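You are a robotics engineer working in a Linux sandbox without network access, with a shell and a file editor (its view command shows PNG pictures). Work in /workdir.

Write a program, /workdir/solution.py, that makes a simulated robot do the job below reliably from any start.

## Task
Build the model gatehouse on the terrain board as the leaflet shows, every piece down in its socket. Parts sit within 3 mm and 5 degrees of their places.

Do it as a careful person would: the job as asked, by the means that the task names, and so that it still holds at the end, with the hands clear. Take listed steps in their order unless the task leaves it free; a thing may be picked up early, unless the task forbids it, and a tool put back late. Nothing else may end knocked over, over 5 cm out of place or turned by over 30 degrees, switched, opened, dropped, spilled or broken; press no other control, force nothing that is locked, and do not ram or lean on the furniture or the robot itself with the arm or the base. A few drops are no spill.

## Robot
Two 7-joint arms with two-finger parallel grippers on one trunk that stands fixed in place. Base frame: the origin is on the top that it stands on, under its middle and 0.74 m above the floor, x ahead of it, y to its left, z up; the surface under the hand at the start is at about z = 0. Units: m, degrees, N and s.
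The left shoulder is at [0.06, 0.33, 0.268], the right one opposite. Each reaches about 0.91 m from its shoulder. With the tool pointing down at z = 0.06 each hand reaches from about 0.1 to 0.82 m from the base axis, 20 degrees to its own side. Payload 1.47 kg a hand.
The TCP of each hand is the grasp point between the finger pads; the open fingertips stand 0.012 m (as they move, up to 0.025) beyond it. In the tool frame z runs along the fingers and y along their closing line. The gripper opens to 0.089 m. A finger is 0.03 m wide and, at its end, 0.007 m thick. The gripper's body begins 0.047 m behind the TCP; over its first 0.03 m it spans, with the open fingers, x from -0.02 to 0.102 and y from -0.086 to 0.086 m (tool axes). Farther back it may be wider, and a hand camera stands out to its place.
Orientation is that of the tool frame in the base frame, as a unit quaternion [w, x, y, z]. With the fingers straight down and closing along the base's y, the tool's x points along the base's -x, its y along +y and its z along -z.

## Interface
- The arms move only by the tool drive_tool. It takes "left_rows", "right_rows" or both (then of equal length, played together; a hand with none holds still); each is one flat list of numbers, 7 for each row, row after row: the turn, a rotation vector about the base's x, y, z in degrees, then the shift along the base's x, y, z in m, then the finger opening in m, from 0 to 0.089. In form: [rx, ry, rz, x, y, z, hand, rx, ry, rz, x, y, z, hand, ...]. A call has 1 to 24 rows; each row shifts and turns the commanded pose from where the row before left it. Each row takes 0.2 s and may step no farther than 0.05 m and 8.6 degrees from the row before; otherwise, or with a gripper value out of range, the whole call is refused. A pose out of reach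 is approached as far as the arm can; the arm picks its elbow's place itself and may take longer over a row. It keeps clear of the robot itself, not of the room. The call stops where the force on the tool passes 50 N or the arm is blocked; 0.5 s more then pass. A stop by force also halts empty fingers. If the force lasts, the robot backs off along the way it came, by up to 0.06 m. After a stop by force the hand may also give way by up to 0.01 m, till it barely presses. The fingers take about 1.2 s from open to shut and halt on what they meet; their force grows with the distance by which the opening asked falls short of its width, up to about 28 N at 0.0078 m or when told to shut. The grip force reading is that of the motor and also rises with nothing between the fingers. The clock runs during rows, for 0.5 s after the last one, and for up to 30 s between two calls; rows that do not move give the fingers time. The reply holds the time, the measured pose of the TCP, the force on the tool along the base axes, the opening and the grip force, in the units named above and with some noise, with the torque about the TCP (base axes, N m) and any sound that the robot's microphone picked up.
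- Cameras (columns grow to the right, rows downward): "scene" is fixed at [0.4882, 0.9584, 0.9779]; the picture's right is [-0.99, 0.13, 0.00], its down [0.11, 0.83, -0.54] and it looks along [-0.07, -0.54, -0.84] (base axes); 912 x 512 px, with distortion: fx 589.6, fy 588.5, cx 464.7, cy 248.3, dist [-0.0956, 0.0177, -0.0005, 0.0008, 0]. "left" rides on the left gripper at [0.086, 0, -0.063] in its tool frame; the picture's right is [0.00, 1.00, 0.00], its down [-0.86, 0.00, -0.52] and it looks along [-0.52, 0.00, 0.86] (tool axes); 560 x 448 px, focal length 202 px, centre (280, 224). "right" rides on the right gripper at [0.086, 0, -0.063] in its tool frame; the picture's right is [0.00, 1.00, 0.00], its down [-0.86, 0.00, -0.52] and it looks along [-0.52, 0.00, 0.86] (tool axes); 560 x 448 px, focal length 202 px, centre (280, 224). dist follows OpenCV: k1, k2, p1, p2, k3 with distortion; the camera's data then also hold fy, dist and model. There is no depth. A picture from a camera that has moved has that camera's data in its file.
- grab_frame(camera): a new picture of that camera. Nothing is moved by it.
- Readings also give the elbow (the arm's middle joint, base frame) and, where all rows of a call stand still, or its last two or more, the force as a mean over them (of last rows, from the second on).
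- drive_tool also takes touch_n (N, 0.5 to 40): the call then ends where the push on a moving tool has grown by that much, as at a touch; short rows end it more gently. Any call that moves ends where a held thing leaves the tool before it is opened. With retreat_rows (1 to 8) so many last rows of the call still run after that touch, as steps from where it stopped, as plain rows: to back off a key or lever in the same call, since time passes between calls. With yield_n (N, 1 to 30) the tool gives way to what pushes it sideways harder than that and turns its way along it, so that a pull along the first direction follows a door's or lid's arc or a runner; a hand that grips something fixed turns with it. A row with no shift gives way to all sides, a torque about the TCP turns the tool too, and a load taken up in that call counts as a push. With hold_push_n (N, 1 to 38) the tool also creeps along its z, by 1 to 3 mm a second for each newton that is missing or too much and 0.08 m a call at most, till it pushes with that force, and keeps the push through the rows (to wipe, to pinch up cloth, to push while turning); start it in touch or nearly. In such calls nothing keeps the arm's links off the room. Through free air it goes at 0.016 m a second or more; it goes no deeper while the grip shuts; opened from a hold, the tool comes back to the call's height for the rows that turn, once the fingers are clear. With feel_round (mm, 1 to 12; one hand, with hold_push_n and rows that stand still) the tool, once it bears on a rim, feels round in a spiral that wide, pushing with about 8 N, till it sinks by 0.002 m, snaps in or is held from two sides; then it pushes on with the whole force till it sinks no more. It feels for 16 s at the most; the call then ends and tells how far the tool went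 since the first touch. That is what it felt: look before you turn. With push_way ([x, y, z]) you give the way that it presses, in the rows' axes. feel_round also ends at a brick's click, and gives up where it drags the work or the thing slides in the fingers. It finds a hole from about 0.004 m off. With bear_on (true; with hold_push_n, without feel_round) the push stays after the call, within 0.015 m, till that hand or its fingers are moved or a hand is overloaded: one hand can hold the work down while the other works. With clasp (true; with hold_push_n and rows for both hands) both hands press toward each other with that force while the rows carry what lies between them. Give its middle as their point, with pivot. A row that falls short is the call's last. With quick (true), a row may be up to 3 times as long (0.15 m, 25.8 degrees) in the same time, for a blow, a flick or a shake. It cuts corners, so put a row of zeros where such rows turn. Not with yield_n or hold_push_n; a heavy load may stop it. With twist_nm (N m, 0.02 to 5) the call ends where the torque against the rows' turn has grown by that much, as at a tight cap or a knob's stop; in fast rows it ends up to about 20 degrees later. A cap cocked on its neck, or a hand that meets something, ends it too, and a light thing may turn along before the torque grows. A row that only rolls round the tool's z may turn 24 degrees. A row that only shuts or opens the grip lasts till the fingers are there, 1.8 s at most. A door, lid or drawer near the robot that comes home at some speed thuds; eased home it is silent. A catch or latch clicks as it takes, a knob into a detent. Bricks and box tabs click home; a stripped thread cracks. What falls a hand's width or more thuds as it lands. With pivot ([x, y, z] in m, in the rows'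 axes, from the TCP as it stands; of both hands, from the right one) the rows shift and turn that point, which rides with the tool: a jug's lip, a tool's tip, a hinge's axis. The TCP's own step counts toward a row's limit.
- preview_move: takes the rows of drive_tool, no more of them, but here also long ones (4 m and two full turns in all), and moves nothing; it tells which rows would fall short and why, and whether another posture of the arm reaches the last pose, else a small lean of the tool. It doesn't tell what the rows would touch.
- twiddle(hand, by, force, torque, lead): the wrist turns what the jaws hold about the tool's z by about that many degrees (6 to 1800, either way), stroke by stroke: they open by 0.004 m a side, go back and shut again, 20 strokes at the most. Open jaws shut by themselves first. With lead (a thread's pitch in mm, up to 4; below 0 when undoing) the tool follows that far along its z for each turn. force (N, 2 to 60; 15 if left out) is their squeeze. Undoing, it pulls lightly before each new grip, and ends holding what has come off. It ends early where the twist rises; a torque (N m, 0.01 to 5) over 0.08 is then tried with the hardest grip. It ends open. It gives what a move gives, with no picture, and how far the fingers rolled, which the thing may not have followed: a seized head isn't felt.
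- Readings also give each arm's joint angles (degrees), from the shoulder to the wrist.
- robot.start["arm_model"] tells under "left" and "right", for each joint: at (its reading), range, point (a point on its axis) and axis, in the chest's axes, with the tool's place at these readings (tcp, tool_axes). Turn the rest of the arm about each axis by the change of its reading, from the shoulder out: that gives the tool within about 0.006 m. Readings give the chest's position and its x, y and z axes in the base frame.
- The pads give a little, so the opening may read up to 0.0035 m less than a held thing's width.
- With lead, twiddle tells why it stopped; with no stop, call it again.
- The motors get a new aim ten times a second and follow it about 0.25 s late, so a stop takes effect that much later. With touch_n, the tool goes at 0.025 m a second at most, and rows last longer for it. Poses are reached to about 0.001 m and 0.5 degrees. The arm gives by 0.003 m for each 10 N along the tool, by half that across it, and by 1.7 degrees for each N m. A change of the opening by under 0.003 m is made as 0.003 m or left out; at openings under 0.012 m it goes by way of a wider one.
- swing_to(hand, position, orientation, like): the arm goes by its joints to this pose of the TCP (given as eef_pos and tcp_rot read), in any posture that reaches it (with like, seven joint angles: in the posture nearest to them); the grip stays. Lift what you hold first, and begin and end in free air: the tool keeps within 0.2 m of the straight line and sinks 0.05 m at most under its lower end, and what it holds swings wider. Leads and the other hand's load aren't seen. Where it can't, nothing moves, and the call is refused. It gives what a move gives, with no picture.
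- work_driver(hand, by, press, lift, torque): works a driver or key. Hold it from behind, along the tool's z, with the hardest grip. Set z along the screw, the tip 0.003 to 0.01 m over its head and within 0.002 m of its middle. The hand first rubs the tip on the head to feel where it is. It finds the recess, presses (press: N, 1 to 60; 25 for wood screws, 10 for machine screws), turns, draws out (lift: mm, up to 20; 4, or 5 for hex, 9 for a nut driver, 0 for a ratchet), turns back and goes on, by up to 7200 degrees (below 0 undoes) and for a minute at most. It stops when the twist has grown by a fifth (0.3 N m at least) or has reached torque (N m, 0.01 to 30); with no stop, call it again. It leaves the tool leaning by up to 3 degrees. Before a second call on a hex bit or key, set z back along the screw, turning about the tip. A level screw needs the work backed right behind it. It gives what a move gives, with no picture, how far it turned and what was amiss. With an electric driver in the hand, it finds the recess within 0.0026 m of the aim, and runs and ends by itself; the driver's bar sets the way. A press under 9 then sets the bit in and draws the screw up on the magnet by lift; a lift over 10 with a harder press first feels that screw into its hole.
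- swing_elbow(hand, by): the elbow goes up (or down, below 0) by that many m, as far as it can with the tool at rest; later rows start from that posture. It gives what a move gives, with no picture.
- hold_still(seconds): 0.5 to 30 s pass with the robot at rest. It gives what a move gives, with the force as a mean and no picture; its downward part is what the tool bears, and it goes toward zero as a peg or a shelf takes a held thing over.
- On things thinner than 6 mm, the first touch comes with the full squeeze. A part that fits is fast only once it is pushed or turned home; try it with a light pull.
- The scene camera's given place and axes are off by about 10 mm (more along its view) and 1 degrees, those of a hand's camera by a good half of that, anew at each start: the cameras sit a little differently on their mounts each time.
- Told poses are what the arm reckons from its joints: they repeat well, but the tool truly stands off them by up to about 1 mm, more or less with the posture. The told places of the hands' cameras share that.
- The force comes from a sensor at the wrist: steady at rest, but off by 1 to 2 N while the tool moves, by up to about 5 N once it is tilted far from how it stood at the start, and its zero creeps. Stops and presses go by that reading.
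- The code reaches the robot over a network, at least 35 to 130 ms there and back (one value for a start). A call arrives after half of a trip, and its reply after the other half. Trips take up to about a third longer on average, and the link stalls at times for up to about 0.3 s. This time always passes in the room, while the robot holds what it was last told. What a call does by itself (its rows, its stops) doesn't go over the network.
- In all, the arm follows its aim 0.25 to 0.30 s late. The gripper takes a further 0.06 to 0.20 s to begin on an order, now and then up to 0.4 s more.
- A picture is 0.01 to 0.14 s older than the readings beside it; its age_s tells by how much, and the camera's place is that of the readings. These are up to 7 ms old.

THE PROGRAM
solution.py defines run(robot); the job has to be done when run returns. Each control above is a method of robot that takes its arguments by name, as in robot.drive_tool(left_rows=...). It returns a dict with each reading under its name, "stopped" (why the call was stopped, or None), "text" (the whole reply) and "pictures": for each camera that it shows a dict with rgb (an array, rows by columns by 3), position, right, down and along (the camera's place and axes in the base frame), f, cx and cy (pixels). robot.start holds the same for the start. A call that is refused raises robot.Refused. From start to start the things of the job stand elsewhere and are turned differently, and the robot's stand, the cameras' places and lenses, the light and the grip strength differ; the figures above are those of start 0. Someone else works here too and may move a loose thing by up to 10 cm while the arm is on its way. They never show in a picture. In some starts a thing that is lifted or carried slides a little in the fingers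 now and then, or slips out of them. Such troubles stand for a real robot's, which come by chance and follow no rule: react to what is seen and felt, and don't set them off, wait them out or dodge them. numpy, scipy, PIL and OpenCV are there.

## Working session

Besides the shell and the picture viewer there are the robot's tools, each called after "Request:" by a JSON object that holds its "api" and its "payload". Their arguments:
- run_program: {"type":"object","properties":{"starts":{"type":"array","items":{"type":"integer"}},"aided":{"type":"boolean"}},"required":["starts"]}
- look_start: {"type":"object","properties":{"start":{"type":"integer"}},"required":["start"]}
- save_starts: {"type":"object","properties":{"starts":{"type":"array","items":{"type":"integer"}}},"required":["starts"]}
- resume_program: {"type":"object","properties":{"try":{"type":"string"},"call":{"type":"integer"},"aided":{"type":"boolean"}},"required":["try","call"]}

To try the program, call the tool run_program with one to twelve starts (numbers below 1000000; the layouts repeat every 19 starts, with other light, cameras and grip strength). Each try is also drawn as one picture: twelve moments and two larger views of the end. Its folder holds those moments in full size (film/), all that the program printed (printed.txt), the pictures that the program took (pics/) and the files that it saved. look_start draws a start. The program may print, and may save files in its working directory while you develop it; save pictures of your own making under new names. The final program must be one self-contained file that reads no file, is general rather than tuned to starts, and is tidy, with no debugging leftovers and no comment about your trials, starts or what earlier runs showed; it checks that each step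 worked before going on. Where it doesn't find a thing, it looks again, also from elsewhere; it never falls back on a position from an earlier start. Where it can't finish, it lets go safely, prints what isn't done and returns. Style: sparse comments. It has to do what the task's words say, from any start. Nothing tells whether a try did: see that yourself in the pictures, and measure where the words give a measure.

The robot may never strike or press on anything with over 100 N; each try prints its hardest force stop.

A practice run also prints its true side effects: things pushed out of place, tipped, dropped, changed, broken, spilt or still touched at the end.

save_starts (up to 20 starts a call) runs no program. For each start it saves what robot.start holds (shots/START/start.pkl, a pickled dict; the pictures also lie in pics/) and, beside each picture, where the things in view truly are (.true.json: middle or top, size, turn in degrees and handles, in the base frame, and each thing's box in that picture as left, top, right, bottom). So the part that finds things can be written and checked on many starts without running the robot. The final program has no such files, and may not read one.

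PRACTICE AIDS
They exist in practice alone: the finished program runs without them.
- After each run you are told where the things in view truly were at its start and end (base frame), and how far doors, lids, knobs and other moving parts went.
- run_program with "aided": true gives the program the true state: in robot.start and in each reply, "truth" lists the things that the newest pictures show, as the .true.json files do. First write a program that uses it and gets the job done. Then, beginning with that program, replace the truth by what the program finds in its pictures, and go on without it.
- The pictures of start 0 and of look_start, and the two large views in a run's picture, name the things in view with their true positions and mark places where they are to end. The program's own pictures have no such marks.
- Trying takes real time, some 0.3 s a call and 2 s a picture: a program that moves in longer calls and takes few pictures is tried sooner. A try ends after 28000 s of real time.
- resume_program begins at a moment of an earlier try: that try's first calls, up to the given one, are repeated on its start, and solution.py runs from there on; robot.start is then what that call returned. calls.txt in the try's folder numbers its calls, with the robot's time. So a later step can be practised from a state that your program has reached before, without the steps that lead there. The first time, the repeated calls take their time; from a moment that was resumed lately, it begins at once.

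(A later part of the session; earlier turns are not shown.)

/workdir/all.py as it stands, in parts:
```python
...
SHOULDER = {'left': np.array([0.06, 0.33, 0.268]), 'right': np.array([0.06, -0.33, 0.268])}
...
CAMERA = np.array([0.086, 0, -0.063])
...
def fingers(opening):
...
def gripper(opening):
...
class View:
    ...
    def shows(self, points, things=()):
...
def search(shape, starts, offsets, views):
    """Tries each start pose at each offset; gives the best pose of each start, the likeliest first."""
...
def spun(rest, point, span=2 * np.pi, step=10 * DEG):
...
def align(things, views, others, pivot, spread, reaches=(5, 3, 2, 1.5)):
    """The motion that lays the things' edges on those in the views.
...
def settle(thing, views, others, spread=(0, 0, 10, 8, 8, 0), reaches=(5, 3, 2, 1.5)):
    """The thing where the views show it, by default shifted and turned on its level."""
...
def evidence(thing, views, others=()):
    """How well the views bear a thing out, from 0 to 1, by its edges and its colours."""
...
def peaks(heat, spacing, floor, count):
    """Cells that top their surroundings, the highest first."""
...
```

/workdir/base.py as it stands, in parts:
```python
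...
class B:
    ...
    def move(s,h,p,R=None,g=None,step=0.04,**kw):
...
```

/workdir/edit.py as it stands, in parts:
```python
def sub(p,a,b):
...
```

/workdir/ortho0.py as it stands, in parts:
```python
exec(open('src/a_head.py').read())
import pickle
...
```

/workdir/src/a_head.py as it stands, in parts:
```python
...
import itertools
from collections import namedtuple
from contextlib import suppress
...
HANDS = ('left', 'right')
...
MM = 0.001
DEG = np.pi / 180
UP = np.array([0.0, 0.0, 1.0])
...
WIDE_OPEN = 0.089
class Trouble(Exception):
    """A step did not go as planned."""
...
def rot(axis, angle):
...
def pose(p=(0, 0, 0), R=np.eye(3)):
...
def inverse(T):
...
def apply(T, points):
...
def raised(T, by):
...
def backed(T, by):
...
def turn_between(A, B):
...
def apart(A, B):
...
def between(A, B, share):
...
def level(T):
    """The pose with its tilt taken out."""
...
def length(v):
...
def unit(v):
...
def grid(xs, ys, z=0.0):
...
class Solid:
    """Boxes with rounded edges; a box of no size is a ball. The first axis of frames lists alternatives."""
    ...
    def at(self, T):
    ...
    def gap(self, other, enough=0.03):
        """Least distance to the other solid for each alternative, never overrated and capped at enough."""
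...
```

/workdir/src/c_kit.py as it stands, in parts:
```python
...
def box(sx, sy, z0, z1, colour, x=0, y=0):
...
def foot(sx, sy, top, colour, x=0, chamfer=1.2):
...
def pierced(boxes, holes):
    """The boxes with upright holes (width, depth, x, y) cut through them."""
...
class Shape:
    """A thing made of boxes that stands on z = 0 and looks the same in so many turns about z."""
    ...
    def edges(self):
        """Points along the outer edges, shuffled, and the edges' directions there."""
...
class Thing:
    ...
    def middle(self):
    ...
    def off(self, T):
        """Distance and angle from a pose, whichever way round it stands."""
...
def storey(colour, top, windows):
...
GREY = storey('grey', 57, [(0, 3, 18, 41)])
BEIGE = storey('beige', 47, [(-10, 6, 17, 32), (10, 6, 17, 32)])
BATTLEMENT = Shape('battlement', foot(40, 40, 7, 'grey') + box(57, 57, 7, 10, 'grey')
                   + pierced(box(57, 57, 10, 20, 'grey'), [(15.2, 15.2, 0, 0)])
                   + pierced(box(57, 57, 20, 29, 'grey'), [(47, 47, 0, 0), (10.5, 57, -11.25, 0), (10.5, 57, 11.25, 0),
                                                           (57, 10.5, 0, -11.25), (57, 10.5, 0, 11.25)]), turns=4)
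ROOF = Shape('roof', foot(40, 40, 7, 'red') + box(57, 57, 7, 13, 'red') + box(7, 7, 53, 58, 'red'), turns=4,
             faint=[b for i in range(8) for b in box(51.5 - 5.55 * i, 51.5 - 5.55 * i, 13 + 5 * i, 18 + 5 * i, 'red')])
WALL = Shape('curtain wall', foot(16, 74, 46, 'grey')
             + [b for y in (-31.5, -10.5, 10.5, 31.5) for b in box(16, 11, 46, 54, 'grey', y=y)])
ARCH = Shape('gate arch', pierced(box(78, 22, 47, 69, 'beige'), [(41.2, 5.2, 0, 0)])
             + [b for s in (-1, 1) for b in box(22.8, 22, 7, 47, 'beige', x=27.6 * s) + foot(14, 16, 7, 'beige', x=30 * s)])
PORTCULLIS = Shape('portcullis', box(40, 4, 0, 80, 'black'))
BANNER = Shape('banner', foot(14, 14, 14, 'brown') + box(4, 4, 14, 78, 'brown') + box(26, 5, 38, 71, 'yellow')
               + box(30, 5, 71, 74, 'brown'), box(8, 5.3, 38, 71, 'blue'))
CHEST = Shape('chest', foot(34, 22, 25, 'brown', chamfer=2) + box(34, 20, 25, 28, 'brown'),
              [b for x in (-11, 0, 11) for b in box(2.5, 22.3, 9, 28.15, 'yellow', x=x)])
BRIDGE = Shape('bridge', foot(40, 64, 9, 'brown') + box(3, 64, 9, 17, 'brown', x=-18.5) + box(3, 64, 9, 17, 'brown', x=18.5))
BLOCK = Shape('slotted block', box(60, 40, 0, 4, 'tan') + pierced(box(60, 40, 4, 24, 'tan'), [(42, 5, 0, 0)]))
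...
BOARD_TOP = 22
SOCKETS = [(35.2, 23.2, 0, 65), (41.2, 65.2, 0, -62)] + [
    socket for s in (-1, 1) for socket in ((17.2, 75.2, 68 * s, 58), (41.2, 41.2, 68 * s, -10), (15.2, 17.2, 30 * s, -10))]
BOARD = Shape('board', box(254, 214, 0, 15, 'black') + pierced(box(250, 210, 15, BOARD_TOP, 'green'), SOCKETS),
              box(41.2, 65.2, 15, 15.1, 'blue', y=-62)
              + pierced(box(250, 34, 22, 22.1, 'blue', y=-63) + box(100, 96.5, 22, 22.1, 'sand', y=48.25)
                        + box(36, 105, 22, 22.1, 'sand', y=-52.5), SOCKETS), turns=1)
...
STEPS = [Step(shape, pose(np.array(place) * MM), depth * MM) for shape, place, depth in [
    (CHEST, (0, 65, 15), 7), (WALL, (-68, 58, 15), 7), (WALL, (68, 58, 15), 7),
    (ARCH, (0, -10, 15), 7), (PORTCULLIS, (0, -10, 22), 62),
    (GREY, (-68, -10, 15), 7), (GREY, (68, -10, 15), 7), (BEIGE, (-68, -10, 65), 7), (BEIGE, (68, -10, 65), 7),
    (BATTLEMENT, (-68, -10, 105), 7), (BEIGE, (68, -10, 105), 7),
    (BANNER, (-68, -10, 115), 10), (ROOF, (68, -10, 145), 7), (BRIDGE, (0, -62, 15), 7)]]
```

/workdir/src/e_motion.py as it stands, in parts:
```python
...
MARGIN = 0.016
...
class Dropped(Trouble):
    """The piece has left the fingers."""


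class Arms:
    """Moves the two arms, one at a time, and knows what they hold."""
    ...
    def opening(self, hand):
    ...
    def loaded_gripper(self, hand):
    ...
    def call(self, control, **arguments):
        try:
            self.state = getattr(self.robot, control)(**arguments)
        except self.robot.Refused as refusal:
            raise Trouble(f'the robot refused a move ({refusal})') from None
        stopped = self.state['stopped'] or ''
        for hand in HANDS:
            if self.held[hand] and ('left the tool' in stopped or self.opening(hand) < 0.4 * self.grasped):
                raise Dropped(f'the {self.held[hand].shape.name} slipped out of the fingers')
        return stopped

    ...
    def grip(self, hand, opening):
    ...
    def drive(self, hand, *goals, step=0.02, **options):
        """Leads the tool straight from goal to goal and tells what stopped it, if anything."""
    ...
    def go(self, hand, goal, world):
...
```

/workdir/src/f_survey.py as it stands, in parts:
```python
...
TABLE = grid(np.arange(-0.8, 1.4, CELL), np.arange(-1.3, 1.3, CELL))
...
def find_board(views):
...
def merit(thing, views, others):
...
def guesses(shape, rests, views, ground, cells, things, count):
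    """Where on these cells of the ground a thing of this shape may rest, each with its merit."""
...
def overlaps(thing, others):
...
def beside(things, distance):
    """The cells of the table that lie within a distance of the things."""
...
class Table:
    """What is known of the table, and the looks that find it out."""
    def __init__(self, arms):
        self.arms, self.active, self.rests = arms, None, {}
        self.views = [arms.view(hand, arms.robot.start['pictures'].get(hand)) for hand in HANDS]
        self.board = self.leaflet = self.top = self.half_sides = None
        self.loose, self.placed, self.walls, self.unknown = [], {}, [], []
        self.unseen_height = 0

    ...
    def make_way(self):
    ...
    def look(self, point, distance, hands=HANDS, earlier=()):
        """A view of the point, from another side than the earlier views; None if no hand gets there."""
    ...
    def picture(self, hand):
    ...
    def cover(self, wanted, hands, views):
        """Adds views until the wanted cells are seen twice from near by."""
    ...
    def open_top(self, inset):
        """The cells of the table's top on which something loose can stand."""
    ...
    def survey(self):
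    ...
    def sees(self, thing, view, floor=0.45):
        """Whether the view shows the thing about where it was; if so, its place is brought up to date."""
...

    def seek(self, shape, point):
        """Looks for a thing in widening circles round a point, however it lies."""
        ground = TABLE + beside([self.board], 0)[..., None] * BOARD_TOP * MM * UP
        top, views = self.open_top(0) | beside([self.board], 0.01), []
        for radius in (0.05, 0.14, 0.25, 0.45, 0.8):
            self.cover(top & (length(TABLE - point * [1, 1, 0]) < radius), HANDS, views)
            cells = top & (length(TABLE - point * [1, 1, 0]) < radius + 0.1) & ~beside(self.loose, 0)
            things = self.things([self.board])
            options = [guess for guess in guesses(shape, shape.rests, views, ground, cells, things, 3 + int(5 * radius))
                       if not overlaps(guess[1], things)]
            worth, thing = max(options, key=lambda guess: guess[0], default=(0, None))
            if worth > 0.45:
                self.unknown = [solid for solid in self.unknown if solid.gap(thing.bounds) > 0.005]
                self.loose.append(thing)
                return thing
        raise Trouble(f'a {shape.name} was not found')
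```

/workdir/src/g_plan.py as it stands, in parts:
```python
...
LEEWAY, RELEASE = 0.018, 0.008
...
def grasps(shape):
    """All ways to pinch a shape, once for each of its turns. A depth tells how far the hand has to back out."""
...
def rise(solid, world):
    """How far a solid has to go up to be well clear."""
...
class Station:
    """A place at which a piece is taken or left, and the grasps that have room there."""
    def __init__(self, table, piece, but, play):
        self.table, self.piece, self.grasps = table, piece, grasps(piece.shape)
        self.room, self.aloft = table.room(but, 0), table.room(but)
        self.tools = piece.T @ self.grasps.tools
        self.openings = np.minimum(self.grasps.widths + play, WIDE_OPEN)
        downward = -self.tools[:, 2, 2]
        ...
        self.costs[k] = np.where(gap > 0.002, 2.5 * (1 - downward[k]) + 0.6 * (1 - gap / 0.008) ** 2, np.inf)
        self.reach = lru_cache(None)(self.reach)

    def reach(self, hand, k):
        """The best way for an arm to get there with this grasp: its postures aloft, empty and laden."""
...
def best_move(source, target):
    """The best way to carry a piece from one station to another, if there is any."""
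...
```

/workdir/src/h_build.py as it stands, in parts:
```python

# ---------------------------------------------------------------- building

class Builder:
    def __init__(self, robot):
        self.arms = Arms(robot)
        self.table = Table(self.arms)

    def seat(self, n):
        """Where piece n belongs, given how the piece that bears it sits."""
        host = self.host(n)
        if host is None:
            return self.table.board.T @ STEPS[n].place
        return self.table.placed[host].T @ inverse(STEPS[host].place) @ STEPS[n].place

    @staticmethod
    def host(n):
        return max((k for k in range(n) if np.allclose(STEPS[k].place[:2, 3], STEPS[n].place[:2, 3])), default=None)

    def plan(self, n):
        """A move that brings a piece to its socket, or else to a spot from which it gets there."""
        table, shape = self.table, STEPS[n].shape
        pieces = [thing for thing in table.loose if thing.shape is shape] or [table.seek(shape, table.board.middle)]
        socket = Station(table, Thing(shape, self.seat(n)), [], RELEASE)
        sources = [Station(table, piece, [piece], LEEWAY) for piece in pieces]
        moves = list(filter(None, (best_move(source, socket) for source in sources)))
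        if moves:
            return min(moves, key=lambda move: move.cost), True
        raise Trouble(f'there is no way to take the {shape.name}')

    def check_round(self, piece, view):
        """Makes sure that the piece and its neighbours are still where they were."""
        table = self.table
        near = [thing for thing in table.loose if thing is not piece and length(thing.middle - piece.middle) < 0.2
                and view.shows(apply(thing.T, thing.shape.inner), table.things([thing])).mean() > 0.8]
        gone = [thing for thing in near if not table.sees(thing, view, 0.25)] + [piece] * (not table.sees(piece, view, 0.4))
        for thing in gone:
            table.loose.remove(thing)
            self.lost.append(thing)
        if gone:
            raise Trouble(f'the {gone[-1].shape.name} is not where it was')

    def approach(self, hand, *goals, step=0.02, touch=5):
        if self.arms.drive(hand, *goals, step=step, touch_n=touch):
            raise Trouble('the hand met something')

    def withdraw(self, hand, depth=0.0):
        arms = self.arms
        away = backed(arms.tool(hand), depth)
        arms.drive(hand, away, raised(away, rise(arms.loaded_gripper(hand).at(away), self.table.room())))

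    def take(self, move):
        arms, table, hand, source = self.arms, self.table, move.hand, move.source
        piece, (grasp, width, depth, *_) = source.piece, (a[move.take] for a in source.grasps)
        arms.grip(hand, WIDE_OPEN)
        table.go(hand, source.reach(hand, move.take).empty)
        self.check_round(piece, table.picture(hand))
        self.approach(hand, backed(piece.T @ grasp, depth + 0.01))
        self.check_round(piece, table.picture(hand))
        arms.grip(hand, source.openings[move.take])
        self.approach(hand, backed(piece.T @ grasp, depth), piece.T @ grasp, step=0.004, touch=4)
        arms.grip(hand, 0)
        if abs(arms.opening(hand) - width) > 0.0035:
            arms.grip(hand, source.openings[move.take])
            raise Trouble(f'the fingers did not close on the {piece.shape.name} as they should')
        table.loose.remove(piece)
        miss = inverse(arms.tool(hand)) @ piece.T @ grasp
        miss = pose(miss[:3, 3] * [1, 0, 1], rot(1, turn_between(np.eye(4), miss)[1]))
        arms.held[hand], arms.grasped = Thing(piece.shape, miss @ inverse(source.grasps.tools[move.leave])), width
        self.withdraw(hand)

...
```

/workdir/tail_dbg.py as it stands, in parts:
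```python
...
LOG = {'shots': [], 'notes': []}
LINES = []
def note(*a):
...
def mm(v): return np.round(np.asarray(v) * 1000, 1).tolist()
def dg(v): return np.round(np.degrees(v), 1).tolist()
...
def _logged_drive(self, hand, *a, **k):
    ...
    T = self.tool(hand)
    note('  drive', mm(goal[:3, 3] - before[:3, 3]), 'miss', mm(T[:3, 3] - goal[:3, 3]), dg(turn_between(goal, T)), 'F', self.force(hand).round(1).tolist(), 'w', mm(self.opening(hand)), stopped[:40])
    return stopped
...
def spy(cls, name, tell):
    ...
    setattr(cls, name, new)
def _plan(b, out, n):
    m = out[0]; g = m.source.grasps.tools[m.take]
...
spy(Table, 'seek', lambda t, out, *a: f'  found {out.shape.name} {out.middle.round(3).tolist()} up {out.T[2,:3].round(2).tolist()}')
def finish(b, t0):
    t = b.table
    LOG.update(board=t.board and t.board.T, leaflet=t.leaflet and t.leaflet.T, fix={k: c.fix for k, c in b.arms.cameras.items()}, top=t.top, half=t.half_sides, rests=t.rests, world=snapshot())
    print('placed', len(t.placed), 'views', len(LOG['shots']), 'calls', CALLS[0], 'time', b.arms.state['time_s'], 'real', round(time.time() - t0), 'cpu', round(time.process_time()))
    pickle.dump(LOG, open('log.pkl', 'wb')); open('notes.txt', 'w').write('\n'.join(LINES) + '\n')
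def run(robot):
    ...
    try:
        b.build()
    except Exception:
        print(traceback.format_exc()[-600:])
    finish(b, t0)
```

```bash
cd /workdir && sed -n '/^STEP 0/,$p' runs/011_start4/notes.txt | grep -v picture | cut -c1-170 | head -70; cat lib.py; ls runs
```

```text
STEP 0 chest t=170 right cost 1.0 at [0.48, -0.07, 0.01] grasp [0.0, 0.0, 38.7] z [0.0, 0.0, -1.0] final True
  sees chest True [-1.2, -0.6, 0.0] -0.3 0.77
  drive [-1.1, -0.8, -70.3] miss [-0.0, -0.4, 0.2] [0.1, 0.0, -0.1] F [-0.3, 0.2, -0.1] w 88.7 
  sees chest True [0.0, 0.2, 0.0] 0.2 0.71
  drive [0.1, 0.5, -32.6] miss [0.3, 0.0, -0.6] [0.1, 0.0, -0.2] F [-0.5, 0.4, 0.1] w 40.5 
  drive [0.0, 0.0, 110.0] miss [0.6, -0.6, 0.3] [0.0, 0.0, 0.0] F [-0.4, 0.5, -0.2] w 22.0 
  held kept [0.0, -0.0, 0.5] [0.0, 0.0, -0.0] ev [0.68, 0.84]
  model moved [-0.0, -0.1, 0.0] 0.0 rest [0.0, -0.0, 0.1] [-0.1, -0.1, 0.0] ev 0.85
  drive [0.0, 0.1, -88.5] miss [0.5, 0.0, -0.4] [0.2, 0.0, 0.2] F [-0.6, 0.2, -0.1] w 22.0 
  held kept [-0.1, -0.2, 0.6] [0.0, 0.4, 0.0] ev [0.71, 0.88]
  model moved [0.2, 0.1, 0.0] 0.0 rest [0.0, 0.0, 0.4] [-0.1, 0.1, -0.0] ev 0.88
  drive [-0.2, 0.0, -12.6] miss [0.1, 1.0, 5.4] [0.1, -0.2, 0.2] F [-0.6, 1.7, -0.5] w 22.0 stopped in row 8 (right hand): the force
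  drive [0.0, 0.0, 7.6] miss [0.1, -0.6, 0.2] [0.0, 0.0, 0.0] F [-0.5, 0.6, -0.3] w 22.0 
  held kept [-0.1, -0.0, 0.6] [0.0, 0.4, 0.0] ev [0.69, 0.86]
  model moved [-0.1, -0.0, 0.0] -0.0 rest [-0.0, -0.0, 0.4] [-0.1, 0.1, -0.0] ev 0.87
  drive [-0.4, -0.5, -13.3] miss [0.3, -0.5, 10.0] [-0.1, 0.3, -0.4] F [-0.5, 0.4, 0.3] w 22.0 stopped in row 6 (right hand): the force
  drive [0.0, 0.0, 3.0] miss [-0.1, -0.1, -0.4] [0.0, 0.0, 0.0] F [-0.4, 0.1, -0.2] w 22.0 
  held kept [-0.0, 0.3, 0.8] [-0.0, 0.4, 0.0] ev [0.73, 0.86]
  model moved [0.2, 0.0, 0.0] 0.0 rest [0.0, 0.0, 0.1] [-0.1, 0.1, -0.0] ev 0.87
  drive [-0.3, -0.9, -12.6] miss [-0.1, 0.2, 9.9] [-0.0, -0.3, 0.2] F [-0.4, 0.5, 0.3] w 22.0 stopped in row 6 (right hand): the force
  drive [0.0, 0.0, 3.1] miss [0.1, -0.3, -0.2] [0.1, 0.1, -0.1] F [-0.4, 0.3, -0.6] w 22.0 
  held kept [-0.0, -0.0, 1.0] [0.0, 0.3, 0.0] ev [0.76, 0.86]
  model moved [-0.2, 0.0, 0.0] 0.0 rest [-0.0, -0.0, 0.1] [-0.1, 0.1, 0.0] ev 0.87
  drive [0.2, 3.0, -12.7] miss [-0.0, 0.0, 1.6] [0.0, -0.2, 0.1] F [-0.3, 0.3, 0.4] w 22.0 stopped in row 11 (right hand): the forc
  drive [-0.1, 0.1, 82.5] miss [-0.3, 0.1, -0.3] [0.0, 0.0, 0.0] F [-0.3, 0.4, -0.4] w 30.0 
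  model moved [-0.2, 0.0, 0.0] 0.0 rest [-0.0, -0.0, -0.3] [-0.1, 0.1, -0.0] ev 0.87
  verified 0.6441938785997123
STEP 1 curtain wall t=235 left cost 1.0 at [0.48, 0.25, 0.03] grasp [0.0, 0.0, 42.6] z [0.0, 0.0, -1.0] final True
  sees curtain wall True [0.5, -0.3, 0.0] -0.1 0.9
  drive [0.7, -0.3, -39.7] miss [0.0, 0.4, 0.4] [-0.0, 0.2, 0.1] F [0.0, 0.1, 0.0] w 88.7 
  sees curtain wall True [0.1, -0.0, 0.0] 0.0 0.89
  drive [0.3, -0.5, -54.6] miss [-0.1, 0.2, -0.4] [-0.0, 0.2, 0.1] F [-0.1, -0.1, 0.0] w 33.6 
  drive [0.0, 0.0, 110.0] miss [-1.0, -0.2, -0.2] [0.0, 0.0, 0.0] F [-0.3, 0.3, -0.4] w 16.0 
  held kept [-0.0, -0.0, -0.4] [0.0, 0.0, 0.0] ev [0.82, 0.88]
  model moved [0.3, 0.2, 0.0] -0.1 rest [0.0, 0.0, -0.2] [-0.1, 0.1, -0.0] ev 0.86
  drive [0.1, 0.6, -88.9] miss [-0.4, 0.2, 0.2] [0.0, 0.1, -0.0] F [-0.3, 0.0, 0.1] w 16.0 
  held SLID [3.5, -0.0, 10.0] [-0.0, 1.3, 0.0] ev [0.77, 0.73]
  model moved [-0.2, -0.1, 0.0] 0.1 rest [-0.0, -0.0, 0.0] [-0.2, 0.1, 0.0] ev 0.79
  drive [-3.1, -0.3, -2.5] miss [2.2, 0.5, 5.7] [-0.2, -1.2, 0.0] F [0.5, 0.0, -0.2] w 16.0 stopped in row 5 (left hand): the force 
  drive [0.0, 0.0, 7.3] miss [-0.6, 0.0, 0.2] [0.3, 0.7, -0.1] F [-0.2, 0.2, -0.3] w 16.0 
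  held kept [-0.0, 0.4, -0.1] [-0.0, -0.0, 0.1] ev [0.75, 0.75]
  model moved [0.2, -0.1, 0.0] 0.0 rest [-0.0, -0.0, -0.2] [-0.2, 0.1, -0.0] ev 0.78
  drive [-1.5, -0.3, -13.4] miss [0.5, -0.5, 9.5] [0.3, 0.6, -0.2] F [-0.5, 0.1, 0.6] w 16.0 stopped in row 7 (left hand): the force 
  drive [0.0, 0.0, 3.5] miss [-0.3, -0.1, 0.1] [-0.0, -0.1, -0.0] F [-0.2, 0.1, -0.4] w 16.0 
  held kept [0.0, 0.2, 0.1] [0.0, -0.2, 0.0] ev [0.79, 0.72]
  model moved [0.0, 0.1, 0.0] -0.0 rest [0.0, 0.0, 0.0] [-0.2, 0.1, -0.0] ev 0.74
  drive [-1.7, 0.6, -12.6] miss [0.1, 0.3, 9.7] [0.0, -0.0, -0.1] F [-0.1, 0.0, 0.1] w 16.0 stopped in row 6 (left hand): the force 
  drive [0.0, 0.0, 3.3] miss [-0.3, -0.2, -0.5] [0.0, 0.0, 0.0] F [-0.1, 0.1, -0.5] w 16.0 
  held kept [-0.0, -0.2, -0.1] [-0.0, -0.0, -0.1] ev [0.76, 0.71]
  model moved [0.1, 0.2, 0.0] -0.0 rest [0.0, 0.0, -0.1] [-0.1, 0.1, -0.0] ev 0.8
  drive [3.0, -0.3, -12.8] miss [-0.2, 0.1, 9.8] [-0.0, -0.2, -0.0] F [-0.4, 0.1, 0.5] w 16.0 stopped in row 7 (left hand): the force 
  drive [0.0, 0.0, 3.2] miss [-0.1, 0.1, -0.3] [0.0, 0.0, 0.0] F [-0.2, 0.1, -0.2] w 16.0 
  held kept [0.0, 0.3, 0.1] [0.0, -0.2, 0.0] ev [0.77, 0.74]
  model moved [-0.2, -0.2, 0.0] -0.0 rest [-0.0, -0.0, -0.2] [-0.2, 0.1, 0.0] ev 0.8
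  drive [-1.2, -1.1, -12.5] miss [-0.6, 0.1, 9.7] [0.0, 0.1, 0.5] F [-0.4, 0.2, 0.6] w 16.0 stopped in row 5 (left hand): the force 
  drive [0.0, 0.0, 3.3] miss [0.0, 0.2, -0.3] [0.0, -0.1, 0.0] F [-0.1, -0.2, -0.5] w 16.0 
  held kept [0.0, 0.1, 0.5] [0.0, -0.3, 0.1] ev [0.81, 0.74]
  model moved [0.3, -0.1, 0.0] 0.0 rest [0.0, 0.0, -0.4] [-0.1, 0.1, -0.0] ev 0.76
  drive [0.9, 1.8, -12.5] miss [0.3, -0.6, 9.7] [-0.2, 0.0, -0.2] F [0.0, -0.2, 0.2] w 16.0 stopped in row 5 (left hand): the force 
  drive [0.0, 0.0, 3.3] miss [-0.2, 0.3, 0.5] [0.0, 0.0, 0.0] F [-0.8, 0.2, -0.4] w 16.0 
  held kept [0.0, 0.4, 0.2] [-0.0, -0.1, 0.0] ev [0.76, 0.75]
  model moved [-0.2, 0.0, 0.0] -0.0 rest [-0.0, -0.0, -0.1] [-0.2, 0.2, -0.0] ev 0.75
  drive [-3.1, -0.7, -14.0] miss [0.3, 0.5, 9.7] [-0.2, -0.2, -0.1] F [-0.1, 0.1, 0.6] w 16.0 stopped in row 7 (left hand): the force 
  drive [0.0, 0.0, 3.3] miss [-0.4, -0.1, -0.2] [-0.0, -0.1, 0.0] F [-0.3, -0.2, -0.2] w 16.0 
  held kept [0.1, 0.2, 0.0] [0.0, -0.3, -0.0] ev [0.79, 0.76]
  model moved [-0.0, 0.0, 0.0] 0.1 rest [0.0, 0.0, -0.2] [-0.2, 0.1, -0.0] ev 0.77
  drive [5.3, -0.6, -12.9] miss [0.9, -0.1, 8.9] [0.3, -0.0, -0.1] F [0.3, 0.1, 0.4] w 16.0 stopped in row 8 (left hand): the force 
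  drive [0.0, 0.0, 4.1] miss [-1.2, -0.4, -0.2] [0.0, 0.1, 0.0] F [-0.2, 0.1, -0.4] w 16.0 
import glob,sys
def source(): return ''.join(open(f).read() for f in sorted(glob.glob('/workdir/src/*.py')))
def load(g): exec(compile(source(),'/workdir/all.py','exec'),g); open('/workdir/all.py','w').write(source())
002_start8
003_start16
004_start8
005_start8
006_start11
006_start8
007_start11
007_start7
007_start8
008_start0
008_start1
008_start10
008_start11
008_start2
008_start3
008_start4
008_start5
008_start7
008_start9
009_start4
010_start4
011_start4
```

```bash
cd /workdir && cp -r src src_bak_$(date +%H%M) && cat > e1.py <<'EOF'
from edit import *
# shapes
sub('src/c_kit.py',"PORTCULLIS = Shape('portcullis', box(40, 4, 0, 80, 'black'))",
"""PORTCULLIS = Shape('portcullis', box(40, 4, 66, 80, 'black') + [b for i in range(5) for b in box(3, 4, 0, 66, 'black', x=9.25 * (i - 2))]
                   + [b for z in range(4, 60, 11) for b in box(40, 4, z, z + 3, 'black')])""")
sub('src/c_kit.py',"foot(34, 22, 25, 'brown', chamfer=2) + box(34, 20, 25, 28, 'brown'),\n              [b for x in (-11, 0, 11) for b in box(2.5, 22.3, 9, 28.15, 'yellow', x=x)])",
"foot(34, 22, 22, 'brown', chamfer=2) + box(32.4, 20, 22, 27.3, 'brown'),\n              [b for x in (-11, 0, 11) for b in box(2.5, 22.3, 9, 22, 'yellow', x=x) + box(2.5, 20.3, 22, 27.6, 'yellow', x=x)])")
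sub('src/c_kit.py',"box(4, 4, 14, 78, 'brown') + box(26, 5, 38, 71, 'yellow')\n               + box(30, 5, 71, 74, 'brown'), box(8, 5.3, 38, 71, 'blue'))",
"box(3.5, 3.5, 14, 78, 'brown') + box(26, 5, 38, 70, 'yellow')\n               + box(29.5, 5, 70, 73, 'brown'), box(7.5, 5.3, 38, 70, 'blue'))")
sub('src/c_kit.py',"BEIGE = storey('beige', 47, [(-10, 6, 17, 32), (10, 6, 17, 32)])","BEIGE = storey('beige', 47, [(-10, 6.5, 17.5, 33), (10, 6.5, 17.5, 33)])")
sub('src/c_kit.py',"box(3, 64, 9, 17, 'brown', x=-18.5) + box(3, 64, 9, 17, 'brown', x=18.5))","box(4, 64, 9, 17, 'brown', x=-18) + box(4, 64, 9, 17, 'brown', x=18))")
between('src/c_kit.py',"BOARD = Shape(","              + pierced(box(250, 34","""BOARD = Shape('board', box(254, 214, 0, 14, 'black') + pierced(box(250, 210, 14, BOARD_TOP, 'green'), SOCKETS),
              box(41.2, 65.2, 14, 14.1, 'blue', y=-62)
""")
between('src/c_kit.py',"    (CHEST, (0, 65, 15)",None,"""    (CHEST, (0, 65, 14), 8), (WALL, (-68, 58, 14), 8), (WALL, (68, 58, 14), 8),
    (ARCH, (0, -10, 14), 8), (PORTCULLIS, (0, -10, 22), 61),
    (GREY, (-68, -10, 14), 8), (GREY, (68, -10, 14), 8), (BEIGE, (-68, -10, 64), 7), (BEIGE, (68, -10, 64), 7),
    (BATTLEMENT, (-68, -10, 104), 7), (BEIGE, (68, -10, 104), 7),
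    (BANNER, (-68, -10, 114), 10), (ROOF, (68, -10, 144), 7), (BRIDGE, (0, -62, 14), 8)]]
""")
# table
sub('src/f_survey.py',"""        self.loose, self.placed, self.walls, self.unknown = [], {}, [], []
""","""        self.loose, self.lost, self.placed, self.walls, self.unknown, self.bad_tools = [], [], {}, [], [], []
""")
between('src/f_survey.py',"    def seek(self",None,'''    def check_round(self, piece, view):
        """Makes sure that the piece and its neighbours are still where they were."""
        near = [thing for thing in self.loose if thing is not piece and length(thing.middle - piece.middle) < 0.2
                and view.shows(apply(thing.T, thing.shape.inner), self.things([thing])).mean() > 0.8]
        gone = [thing for thing in near if not self.sees(thing, view, 0.25)] + [piece] * (not self.sees(piece, view, 0.4))
        for thing in gone:
            self.loose.remove(thing)
            self.lost.append(thing)
        if gone:
            raise Trouble(f'the {gone[-1].shape.name} is not where it was')

    def see_model(self, view, point, others=()):
        """Brings the model's place up to date and gives what remains of its offset in this view."""
        model, pivot = [self.board, *self.placed.values()], pose(point)
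        motion = align(model, [view], [*self.loose, *others], pivot, (0.4, 0.4, 2, 4, 4, 1.5), (8, 5, 3, 2, 1.5))
        seen = motion @ pivot
        flat = raised(level(seen), point[2] - seen[2, 3]) @ inverse(pivot)
        moved = evidence(Thing(BOARD, motion @ self.board.T), [view], [*self.things([self.board]), *others])[0] < 0.45
        if moved:
            flat = (find_board([view]) or self.board).T @ inverse(self.board.T)
        for thing in model:
            thing.T = flat @ thing.T
        if moved:
            raise Trouble('the board is not where it was')
        return motion @ inverse(flat)

    def seek(self, lost):
        """Looks for a thing in widening circles round its last place, however it lies."""
        shape, distance = lost.shape, length(TABLE - lost.middle * [1, 1, 0])
        ground = TABLE + beside([self.board], 0)[..., None] * BOARD_TOP * MM * UP
        top, views = self.open_top(0) | beside([self.board], 0.01), []
        for radius in (0.05, 0.14, 0.25, 0.45, 0.8):
            self.cover(top & (distance < radius), HANDS, views)
            cells = top & (distance < radius + 0.1) & ~beside(self.loose, 0)
            things = self.things([self.board])
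            options = [guess for guess in guesses(shape, shape.rests, views, ground, cells, things, 3 + int(5 * radius))
                       if not overlaps(guess[1], things)]
            worth, thing = max(options, key=lambda guess: guess[0], default=(0, None))
            if worth > 0.45:
                self.unknown = [solid for solid in self.unknown if solid.gap(thing.bounds) > 0.005]
                self.loose.append(thing)
                return thing
        raise Trouble(f'a {shape.name} was not found')
''')
sub('src/g_plan.py',"""        self.reach = lru_cache(None)(self.reach)
""","""        for tool in table.bad_tools:
            self.costs += 2 * ((length((self.tools - tool)[:, :3, 3]) < 0.03) & (length(turn_between(self.tools, tool)) < 20 * DEG))
        self.reach = lru_cache(None)(self.reach)
""")
open('/workdir/src/g_plan.py','a').write('''

def free_stations(table, piece):
    """Places on the table at which a piece can be left for a while, the roomiest and handiest first."""
    shape, cells = piece.shape, table.open_top(0.06) & (length(TABLE - table.board.middle) < 0.47)
    room = np.zeros(cells.shape)
    room[cells] = Solid(pose(TABLE[cells] + 0.02 * UP)[:, None], 0.0).gap(table.room([piece], -1), 0.11)
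    awkward = np.abs(np.array([length(TABLE - SHOULDER[hand]) for hand in HANDS]) - 0.53)
    worth = 1 + room - 0.2 * awkward.min(0) - 0.1 * awkward.max(0) - 0.05 * length(TABLE - piece.middle)
    spots = peaks(worth * (room > shape.radius + 0.01), 15, 0, 6)
    for rest in shape.rests:
        if apply(rest, shape.balance)[2] < 4 * shape.size.min():
            for spot in spots:
                for T in spun(rest, TABLE[spot], 2 * np.pi / (len(shape.turns) if abs(rest[2, 2]) > 0.99 else 1), 45 * DEG):
                    yield Station(table, Thing(shape, T), [piece], RELEASE)


def detour(source, goal):
    """A move to a place on the table from which the piece gets to its goal, or at least to some new place."""
    whole, half = [], []
    for station in free_stations(source.table, source.piece):
        if move := best_move(source, station):
            onward = best_move(station, goal)
            half.append(move)
            whole += [move._replace(cost=move.cost + onward.cost)] if onward else []
            if len(whole) > 3:
                break
    if whole:
        return min(whole, key=lambda move: move.cost)
    return half[source.table.arms.random.integers(len(half))] if half else None
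''')
open('/workdir/src/h_build.py','w').write('''

# ---------------------------------------------------------------- building

HOVER = 0.005
NUDGES = np.array([(0, 0), (0, 0), (0, 0), (1.2, 0), (-1.2, 0), (0, 1), (0, -1), (2.4, 0), (-2.4, 0)]) * MM
PATIENCE = 10


def host_of(n):
    """The step whose piece has the socket for piece n; None for the board."""
    return max((k for k in range(n) if np.allclose(STEPS[k].place[:2, 3], STEPS[n].place[:2, 3])), default=None)


class Builder:
    def __init__(self, robot):
        self.arms = Arms(robot)
        self.table = Table(self.arms)
        self.move, self.checked = None, True

    def due(self):
        return [n for n in range(len(STEPS)) if n not in self.table.placed]

    def seat(self, n):
        """Where piece n belongs, given how the piece that bears it sits."""
        host = host_of(n)
        if host is None:
            return self.table.board.T @ STEPS[n].place
        return self.table.placed[host].T @ inverse(STEPS[host].place) @ STEPS[n].place

    def plan(self, n, pieces):
        """A move that brings one of the pieces to its socket, or else on its way there."""
        socket = Station(self.table, Thing(STEPS[n].shape, self.seat(n)), [], RELEASE)
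        sources = [Station(self.table, piece, [piece], LEEWAY) for piece in pieces]
        for planner in (best_move, detour):
            if moves := list(filter(None, (planner(source, socket) for source in sources))):
                return min(moves, key=lambda move: move.cost), planner is best_move
        raise Trouble(f'there is no way to take the {STEPS[n].shape.name}')

    def approach(self, *goals, step=0.02, touch=5):
        if self.arms.drive(self.move.hand, *goals, step=step, touch_n=touch):
            self.table.bad_tools.append(goals[-1])
            raise Trouble('the hand met something')

    def withdraw(self):
        arms, hand, room = self.arms, self.move.hand, self.table.room()
        if arms.loaded_gripper(hand).at(arms.tool(hand)).gap(room) < MARGIN - 0.003:
            away = backed(arms.tool(hand), 0 if arms.held[hand] else self.move.source.grasps.depths[self.move.take])
            arms.drive(hand, away, raised(away, rise(arms.loaded_gripper(hand).at(away), room)))

    def take(self):
        arms, table, (_, hand, source, k, _, leave) = self.arms, self.table, self.move
        piece, (grasp, width, depth, *_) = source.piece, (a[k] for a in source.grasps)
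        arms.grip(hand, WIDE_OPEN)
        table.go(hand, source.reach(hand, k).empty)
        table.check_round(piece, table.picture(hand))
        self.approach(backed(piece.T @ grasp, depth + 0.01))
        table.check_round(piece, table.picture(hand))
        arms.grip(hand, source.openings[k])
        self.approach(backed(piece.T @ grasp, depth), piece.T @ grasp, step=0.004, touch=4)
        arms.grip(hand, 0)
        if abs(arms.opening(hand) - width) > 0.002:
            arms.grip(hand, source.openings[k])
            table.bad_tools.append(piece.T @ grasp)
            raise Trouble(f'the fingers did not close on the {piece.shape.name} as they should')
        table.loose.remove(piece)
        miss = inverse(arms.tool(hand)) @ piece.T @ grasp
        miss = pose(miss[:3, 3] * [1, 0, 1], rot(1, turn_between(np.eye(4), miss)[1]))
        arms.held[hand], arms.grasped = Thing(piece.shape, miss @ inverse(source.grasps.tools[leave])), width
        self.withdraw()

    def see_held(self, view):
        """Where the view shows the held piece. It can have slid down, or turned, between the pads."""
        held, tool = self.arms.held[self.move.hand], view.tool
        sideways = unit(np.cross(tool[:3, 1], UP))
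        pads = pose(apply(tool, 0.01 * UP), np.column_stack([sideways, tool[:3, 1], np.cross(sideways, tool[:3, 1])]))
        starts = pads @ pose(R=rot(1, np.arange(-24, 25, 3) * DEG)) @ inverse(pads) @ tool @ held.T
        fits = [Thing(held.shape, tool @ held.T)]
        for aside in (0, np.arange(-12, 13, 1.5)):
            slides = grid(aside * MM, np.arange(-24, 10) * MM).reshape(-1, 3) @ pads[:3, [0, 2, 1]].T
            fits.append(Thing(held.shape, search(held.shape, starts, slides, [view])[0][1]))
        for fit, (pitch, aside) in zip(fits, ((0.7, 0.2), (2, 0.1), (2, 1))):
            fit.T = align([fit], [view], (), pads, (0.3, pitch, 0.5, aside, 1, 1.5), (3, 2, 1.5)) @ fit.T
        best = np.argmax([merit(fit, [view], ()) - doubt for fit, doubt in zip(fits, (0, 0.05, 0.17))])
        if best:
            held.T = inverse(tool) @ fits[best].T
        return fits[best]

    def aim(self, n):
        """The tool's pose with the held piece in its socket, as a picture from here has it."""
        table, view = self.table, self.table.picture(self.move.hand)
        held = self.see_held(view)
        rim = raised(self.seat(n), STEPS[n].depth)[:3, 3]
        seat = table.see_model(view, rim, [held])
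        if host := table.placed.get(host_of(n)):
            seen = Thing(host.shape, seat @ host.T)
            seat = align([seen], [view], table.things([host]) + [held], pose(rim), (0, 0, 1, 1, 1, 0.5), (3, 2, 1.5)) @ seat
        seat = raised(level(raised(seat @ self.seat(n), STEPS[n].depth)), -STEPS[n].depth)
        return seat @ inverse(held.T) @ view.tool

    def hover(self, goal, height):
        """Brings the tool over a goal at which it has room, and down to a height above it."""
        arms, hand = self.arms, self.move.hand
        if gripper(arms.opening(hand)).at(goal).gap(self.table.room(unseen_height=0)) < 0.5 * MM:
            raise Trouble(f'the {arms.held[hand].shape.name} sits badly in the fingers')
        tool, above = arms.tool(hand), raised(goal, height)
        if (above - tool)[2, 3] > 0:
            arms.drive(hand, raised(tool, (above - tool)[2, 3]))
        elif arms.drive(hand, raised(above, (tool - above)[2, 3]), above, touch_n=4):
            arms.drive(hand, raised(arms.tool(hand), 0.01))

    def insert(self, n):
        arms, hand, depth = self.arms, self.move.hand, STEPS[n].depth
        seated = self.aim(n)
        for along, across in NUDGES:
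            for _ in range(3):
                self.hover(seated, depth + HOVER)
                seated = self.aim(n)
                if np.less(apart(arms.tool(hand), raised(seated, depth + HOVER)), (3 * MM, 3 * DEG)).all():
                    break
            goal = pose(along * np.cross(seated[:3, 1], UP) + across * seated[:3, 1]) @ seated
            above = raised(goal, max((arms.tool(hand) - goal)[2, 3] - 2 * MM, depth + 2 * MM))
            touched = arms.drive(hand, above, raised(goal, -2 * MM), step=0.0015 if depth < 0.02 else 0.003, touch_n=3)
            seated = self.aim(n)
            short = (arms.tool(hand) - seated)[2, 3]
            if short < 0.0035:
                return
            if touched and abs(short - depth) < 0.007:
                self.take_rim_height(short - depth)
                seated = raised(seated, short - depth)
        raise Trouble(f'the {STEPS[n].shape.name} does not go into its socket')

    def take_rim_height(self, lower):
        """A piece that meets the rim early hangs lower, and so farther along the camera's ray, than it seemed."""
        held, tool = self.arms.held[self.move.hand], self.arms.tool(self.move.hand)
        ray = (held.T[:3, 3] - CAMERA) * [1, 0, 1]
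        held.T = pose(ray * lower / max(-tool[2, :3] @ ray, 0.5 * length(ray))) @ held.T

    def release(self):
        arms, hand = self.arms, self.move.hand
        arms.held[hand] = None
        arms.grip(hand, min(arms.opening(hand) + RELEASE, WIDE_OPEN))
        self.withdraw()

    def place(self, n):
        table, (_, hand, _, _, socket, k) = self.table, self.move
        table.go(hand, socket.reach(hand, k).laden)
        self.insert(n)
        table.placed[n] = Thing(STEPS[n].shape, self.seat(n))
        self.release()
        self.checked = n in self.seated([n], table.picture(hand)) and bool(self.due())

    def set_down(self, station, k):
        arms, table, hand = self.arms, self.table, self.move.hand
        piece = Thing(station.piece.shape, station.tools[k] @ inverse(station.grasps.tools[self.move.leave]))
        table.go(hand, station.reach(hand, k).laden)
        goal = piece.T @ inverse(self.see_held(table.picture(hand)).T) @ arms.tool(hand)
        self.hover(goal, 0.025)
        goal = piece.T @ inverse(self.see_held(table.picture(hand)).T) @ arms.tool(hand)
        arms.drive(hand, raised(goal, 0.012), raised(goal, -0.008), step=0.002, touch_n=3)
        table.loose.append(piece)
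        self.release()
        table.check_round(piece, table.picture(hand))

    def put_aside(self):
        _, hand, source, take, _, leave = self.move
        count = len(source.tools)
        alike = np.arange(leave, leave + count, count // len(source.piece.shape.turns)) % count
        options = ((station, k) for station in free_stations(self.table, source.piece) for k in alike
                   if station.costs[k] < np.inf and station.reach(hand, k))
        self.set_down(*next(options, (source, take)))

    def seated(self, steps, view):
        """Those of the steps whose pieces the view shows down in their sockets."""
        table, found = self.table, []
        rest = table.see_model(view, table.placed[steps[-1]].middle)
        for n in steps:
            piece = table.placed[n]
            others = table.things([piece])
            fits = [settle(Thing(piece.shape, raised(rest @ piece.T, height)), [view], others, (0, 0, 1.2, 0.7, 0.7, 0), (3, 2, 1.5))
                    for height in (0, 0.007)]
            down, up = (merit(fit, [view], others) for fit in fits)
            if down > max(0.35, up + 0.05):
                found.append(n)
                piece.T = level(inverse(rest) @ fits[0].T) if len(steps) == 1 else piece.T
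        return found

    def inspect(self):
        """Looks the model over; what is no longer in its place counts as lost."""
        table, earlier = self.table, []
        doubted = sorted(table.placed)
        for attempt in range(6):
            point = table.placed[doubted[0]].middle if doubted and attempt > 1 else table.board.middle + 0.04 * UP
            if (doubted or not earlier) and (view := table.look(point, 0.27, earlier=earlier)):
                earlier.append(view)
                table.see_model(view, point)
                doubted = sorted(set(doubted) - set(doubted and self.seated(doubted, view)))
        table.lost += [table.placed.pop(n) for n in doubted]
        self.checked = True

    def fetch(self, n):
        table, shape = self.table, STEPS[n].shape
        pieces = [thing for thing in table.loose if thing.shape is shape] or [table.seek(Thing(shape, self.seat(n)))]
        for piece in pieces:
            if np.less(piece.off(self.seat(n)), (2.5 * MM, 4 * DEG)).all():
                table.loose.remove(piece)
                table.placed[n], self.checked = Thing(shape, self.seat(n)), False
                return
        self.move, straight = self.plan(n, pieces)
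        self.take()
        if straight:
            self.place(n)
        else:
            self.set_down(self.move.target, self.move.leave)

    def get_clear(self):
        arms, hand = self.arms, self.table.active
        if self.move and hand == self.move.hand:
            self.withdraw()
            if arms.held[hand]:
                self.put_aside()
            arms.grip(hand, WIDE_OPEN)
        self.move = None

    def build(self):
        table, tries = self.table, Counter()
        table.survey()
        while self.due() or not self.checked:
            tries[len(table.placed)] += 1
            if tries[len(table.placed)] > PATIENCE:
                raise Trouble('too many attempts came to nothing')
            try:
                self.get_clear()
                while table.lost:
                    table.seek(table.lost.pop(0))
                if not self.checked:
                    self.inspect()
                if self.due() and not table.lost:
                    self.fetch(self.due()[0])
            except Trouble as trouble:
                print(f'Trouble: {trouble}.')
                self.checked = False
                if isinstance(trouble, Dropped):
                    table.lost.append(trouble.piece)
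''')
sub('src/a_head.py',"from collections import namedtuple","from collections import Counter, namedtuple")
sub('src/e_motion.py','''    """The piece has left the fingers."""
''','''    def __init__(self, piece):
        super().__init__(f'the {piece.shape.name} slipped out of the fingers')
        self.piece = piece
''')
sub('src/e_motion.py',"""        for hand in HANDS:
            if self.held[hand] and ('left the tool' in stopped or self.opening(hand) < 0.4 * self.grasped):
                raise Dropped(f'the {self.held[hand].shape.name} slipped out of the fingers')
""","""        for hand, held in self.held.items():
            if held and ('left the tool' in stopped or self.opening(hand) < 0.4 * self.grasped):
                self.held[hand] = None
                raise Dropped(Thing(held.shape, self.tool(hand) @ held.T))
""")
# harness
between('tail_dbg.py',"def _plan(b, out, n):","def finish(",'''def _plan(b, out, n, pieces):
    m = out[0]; g = m.source.grasps.tools[m.take]
    return f'STEP {n} {STEPS[n].shape.name} t={b.arms.state["time_s"]:.0f} {m.hand} cost {m.cost:.1f} at {m.source.piece.middle.round(2).tolist()} grasp {mm(g[:3,3])} z {g[:3,2].round(2).tolist()} final {out[1]}'
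spy(Builder, 'plan', _plan)
_see_held = Builder.see_held
def _logged_held(b, view):
    hand = b.move.hand
    before = b.arms.held[hand].T.copy(); fit = _see_held(b, view); LOG['shots'][view.number]['held_fit'] = fit.T; D = inverse(view.tool) @ fit.T @ inverse(before)
    tr = [t for t in LOG['shots'][view.number]['truth'] or [] if length(np.array(t['centre']) - fit.middle) < .02]
    note('  held', 'kept' if np.allclose(before, b.arms.held[hand].T) else 'SLID', mm(D[:3, 3]), dg(turn_between(np.eye(4), D)), 'ev', np.round(evidence(fit, [view]), 2).tolist(),
         *(['true-fit', mm((np.array(tr[0]['centre']) - fit.middle) @ view.tool[:3, :3])] if tr else []))
    return fit
Builder.see_held = _logged_held
_sees = Table.sees
def _logged_sees(t, thing, view, *a):
    before = thing.T.copy(); ok = _sees(t, thing, view, *a)
    worth = merit(thing, [view], t.things([thing]))
    if not ok or worth < .5 or not a or a[0] > .3: note('  sees', thing.shape.name, ok, mm(thing.T[:3, 3] - before[:3, 3]), dg(turn_between(before, thing.T)[2]), round(worth, 2))
    return ok
Table.sees = _logged_sees
_see_model = Table.see_model
def _logged_model(t, view, point, others=()):
    before = t.board.T.copy(); rest = _see_model(t, view, point, others); D = t.board.T @ inverse(before)
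    note('  model moved', mm(apply(D, point) - point), dg(turn_between(np.eye(4), D)[2]), 'rest', mm(apply(rest, point) - point), dg(turn_between(np.eye(4), rest)), 'ev', round(evidence(Thing(BOARD, rest @ t.board.T), [view], t.things([t.board]) + list(others))[0], 2))
    return rest
Table.see_model = _logged_model
spy(Builder, 'seated', lambda b, out, steps, view: f'  seated {out} of {steps} merits {[round(merit(b.table.placed[n], [view], b.table.things([b.table.placed[n]])), 2) for n in steps]}')
spy(Builder, 'take_rim_height', lambda b, out, lower: f'  RIM lower {mm(lower)}')
for name in ('take', 'place', 'set_down', 'put_aside', 'inspect'):
    spy(Builder, name, lambda b, out, *a, name=name: f'  done {name}' if name not in ('take', 'place') else None)
spy(Table, 'take_stock', lambda t, out: f'stock {len(t.loose)} unknown {[(s.frames[0,0,:2,3].round(2).tolist(), (s.halves[0,:2]*2).round(2).tolist()) for s in t.unknown]}')
spy(Table, 'seek', lambda t, out, *a: f'  FOUND {out.shape.name} {out.middle.round(3).tolist()} up {out.T[2,:3].round(2).tolist()}')
''')
sub('tail_dbg.py',"stopped[:40])","stopped[:160].replace('stopped in row', 'STOP').replace('the force on the tool', ''))")
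sub('tail_dbg.py',"        b.build()\n","        b.build(); b.table.make_way()\n")
sub('tail_dbg.py',"    print('placed', len(t.placed),","    print('rim hits', sum('RIM' in l for l in LINES), 'slides', sum('SLID' in l for l in LINES), 'placed', len(t.placed),")
EOF
python3 e1.py && python3 build.py tail_dbg.py && export OMP_NUM_THREADS=1 && python3 -c "
from dev import *
for s in (PORTCULLIS,CHEST,BANNER,BRIDGE):
    t=time.time();g=grasps(s);print(s.name,len(g.tools),len(s.edges[0]),len(s.rests),round(time.time()-t,1))
"
```

```text
1730 lines
portcullis 18210 928 4 0.7
chest 11128 436 4 0.2
banner 10984 390 3 0.3
bridge 12926 424 4 0.3
```

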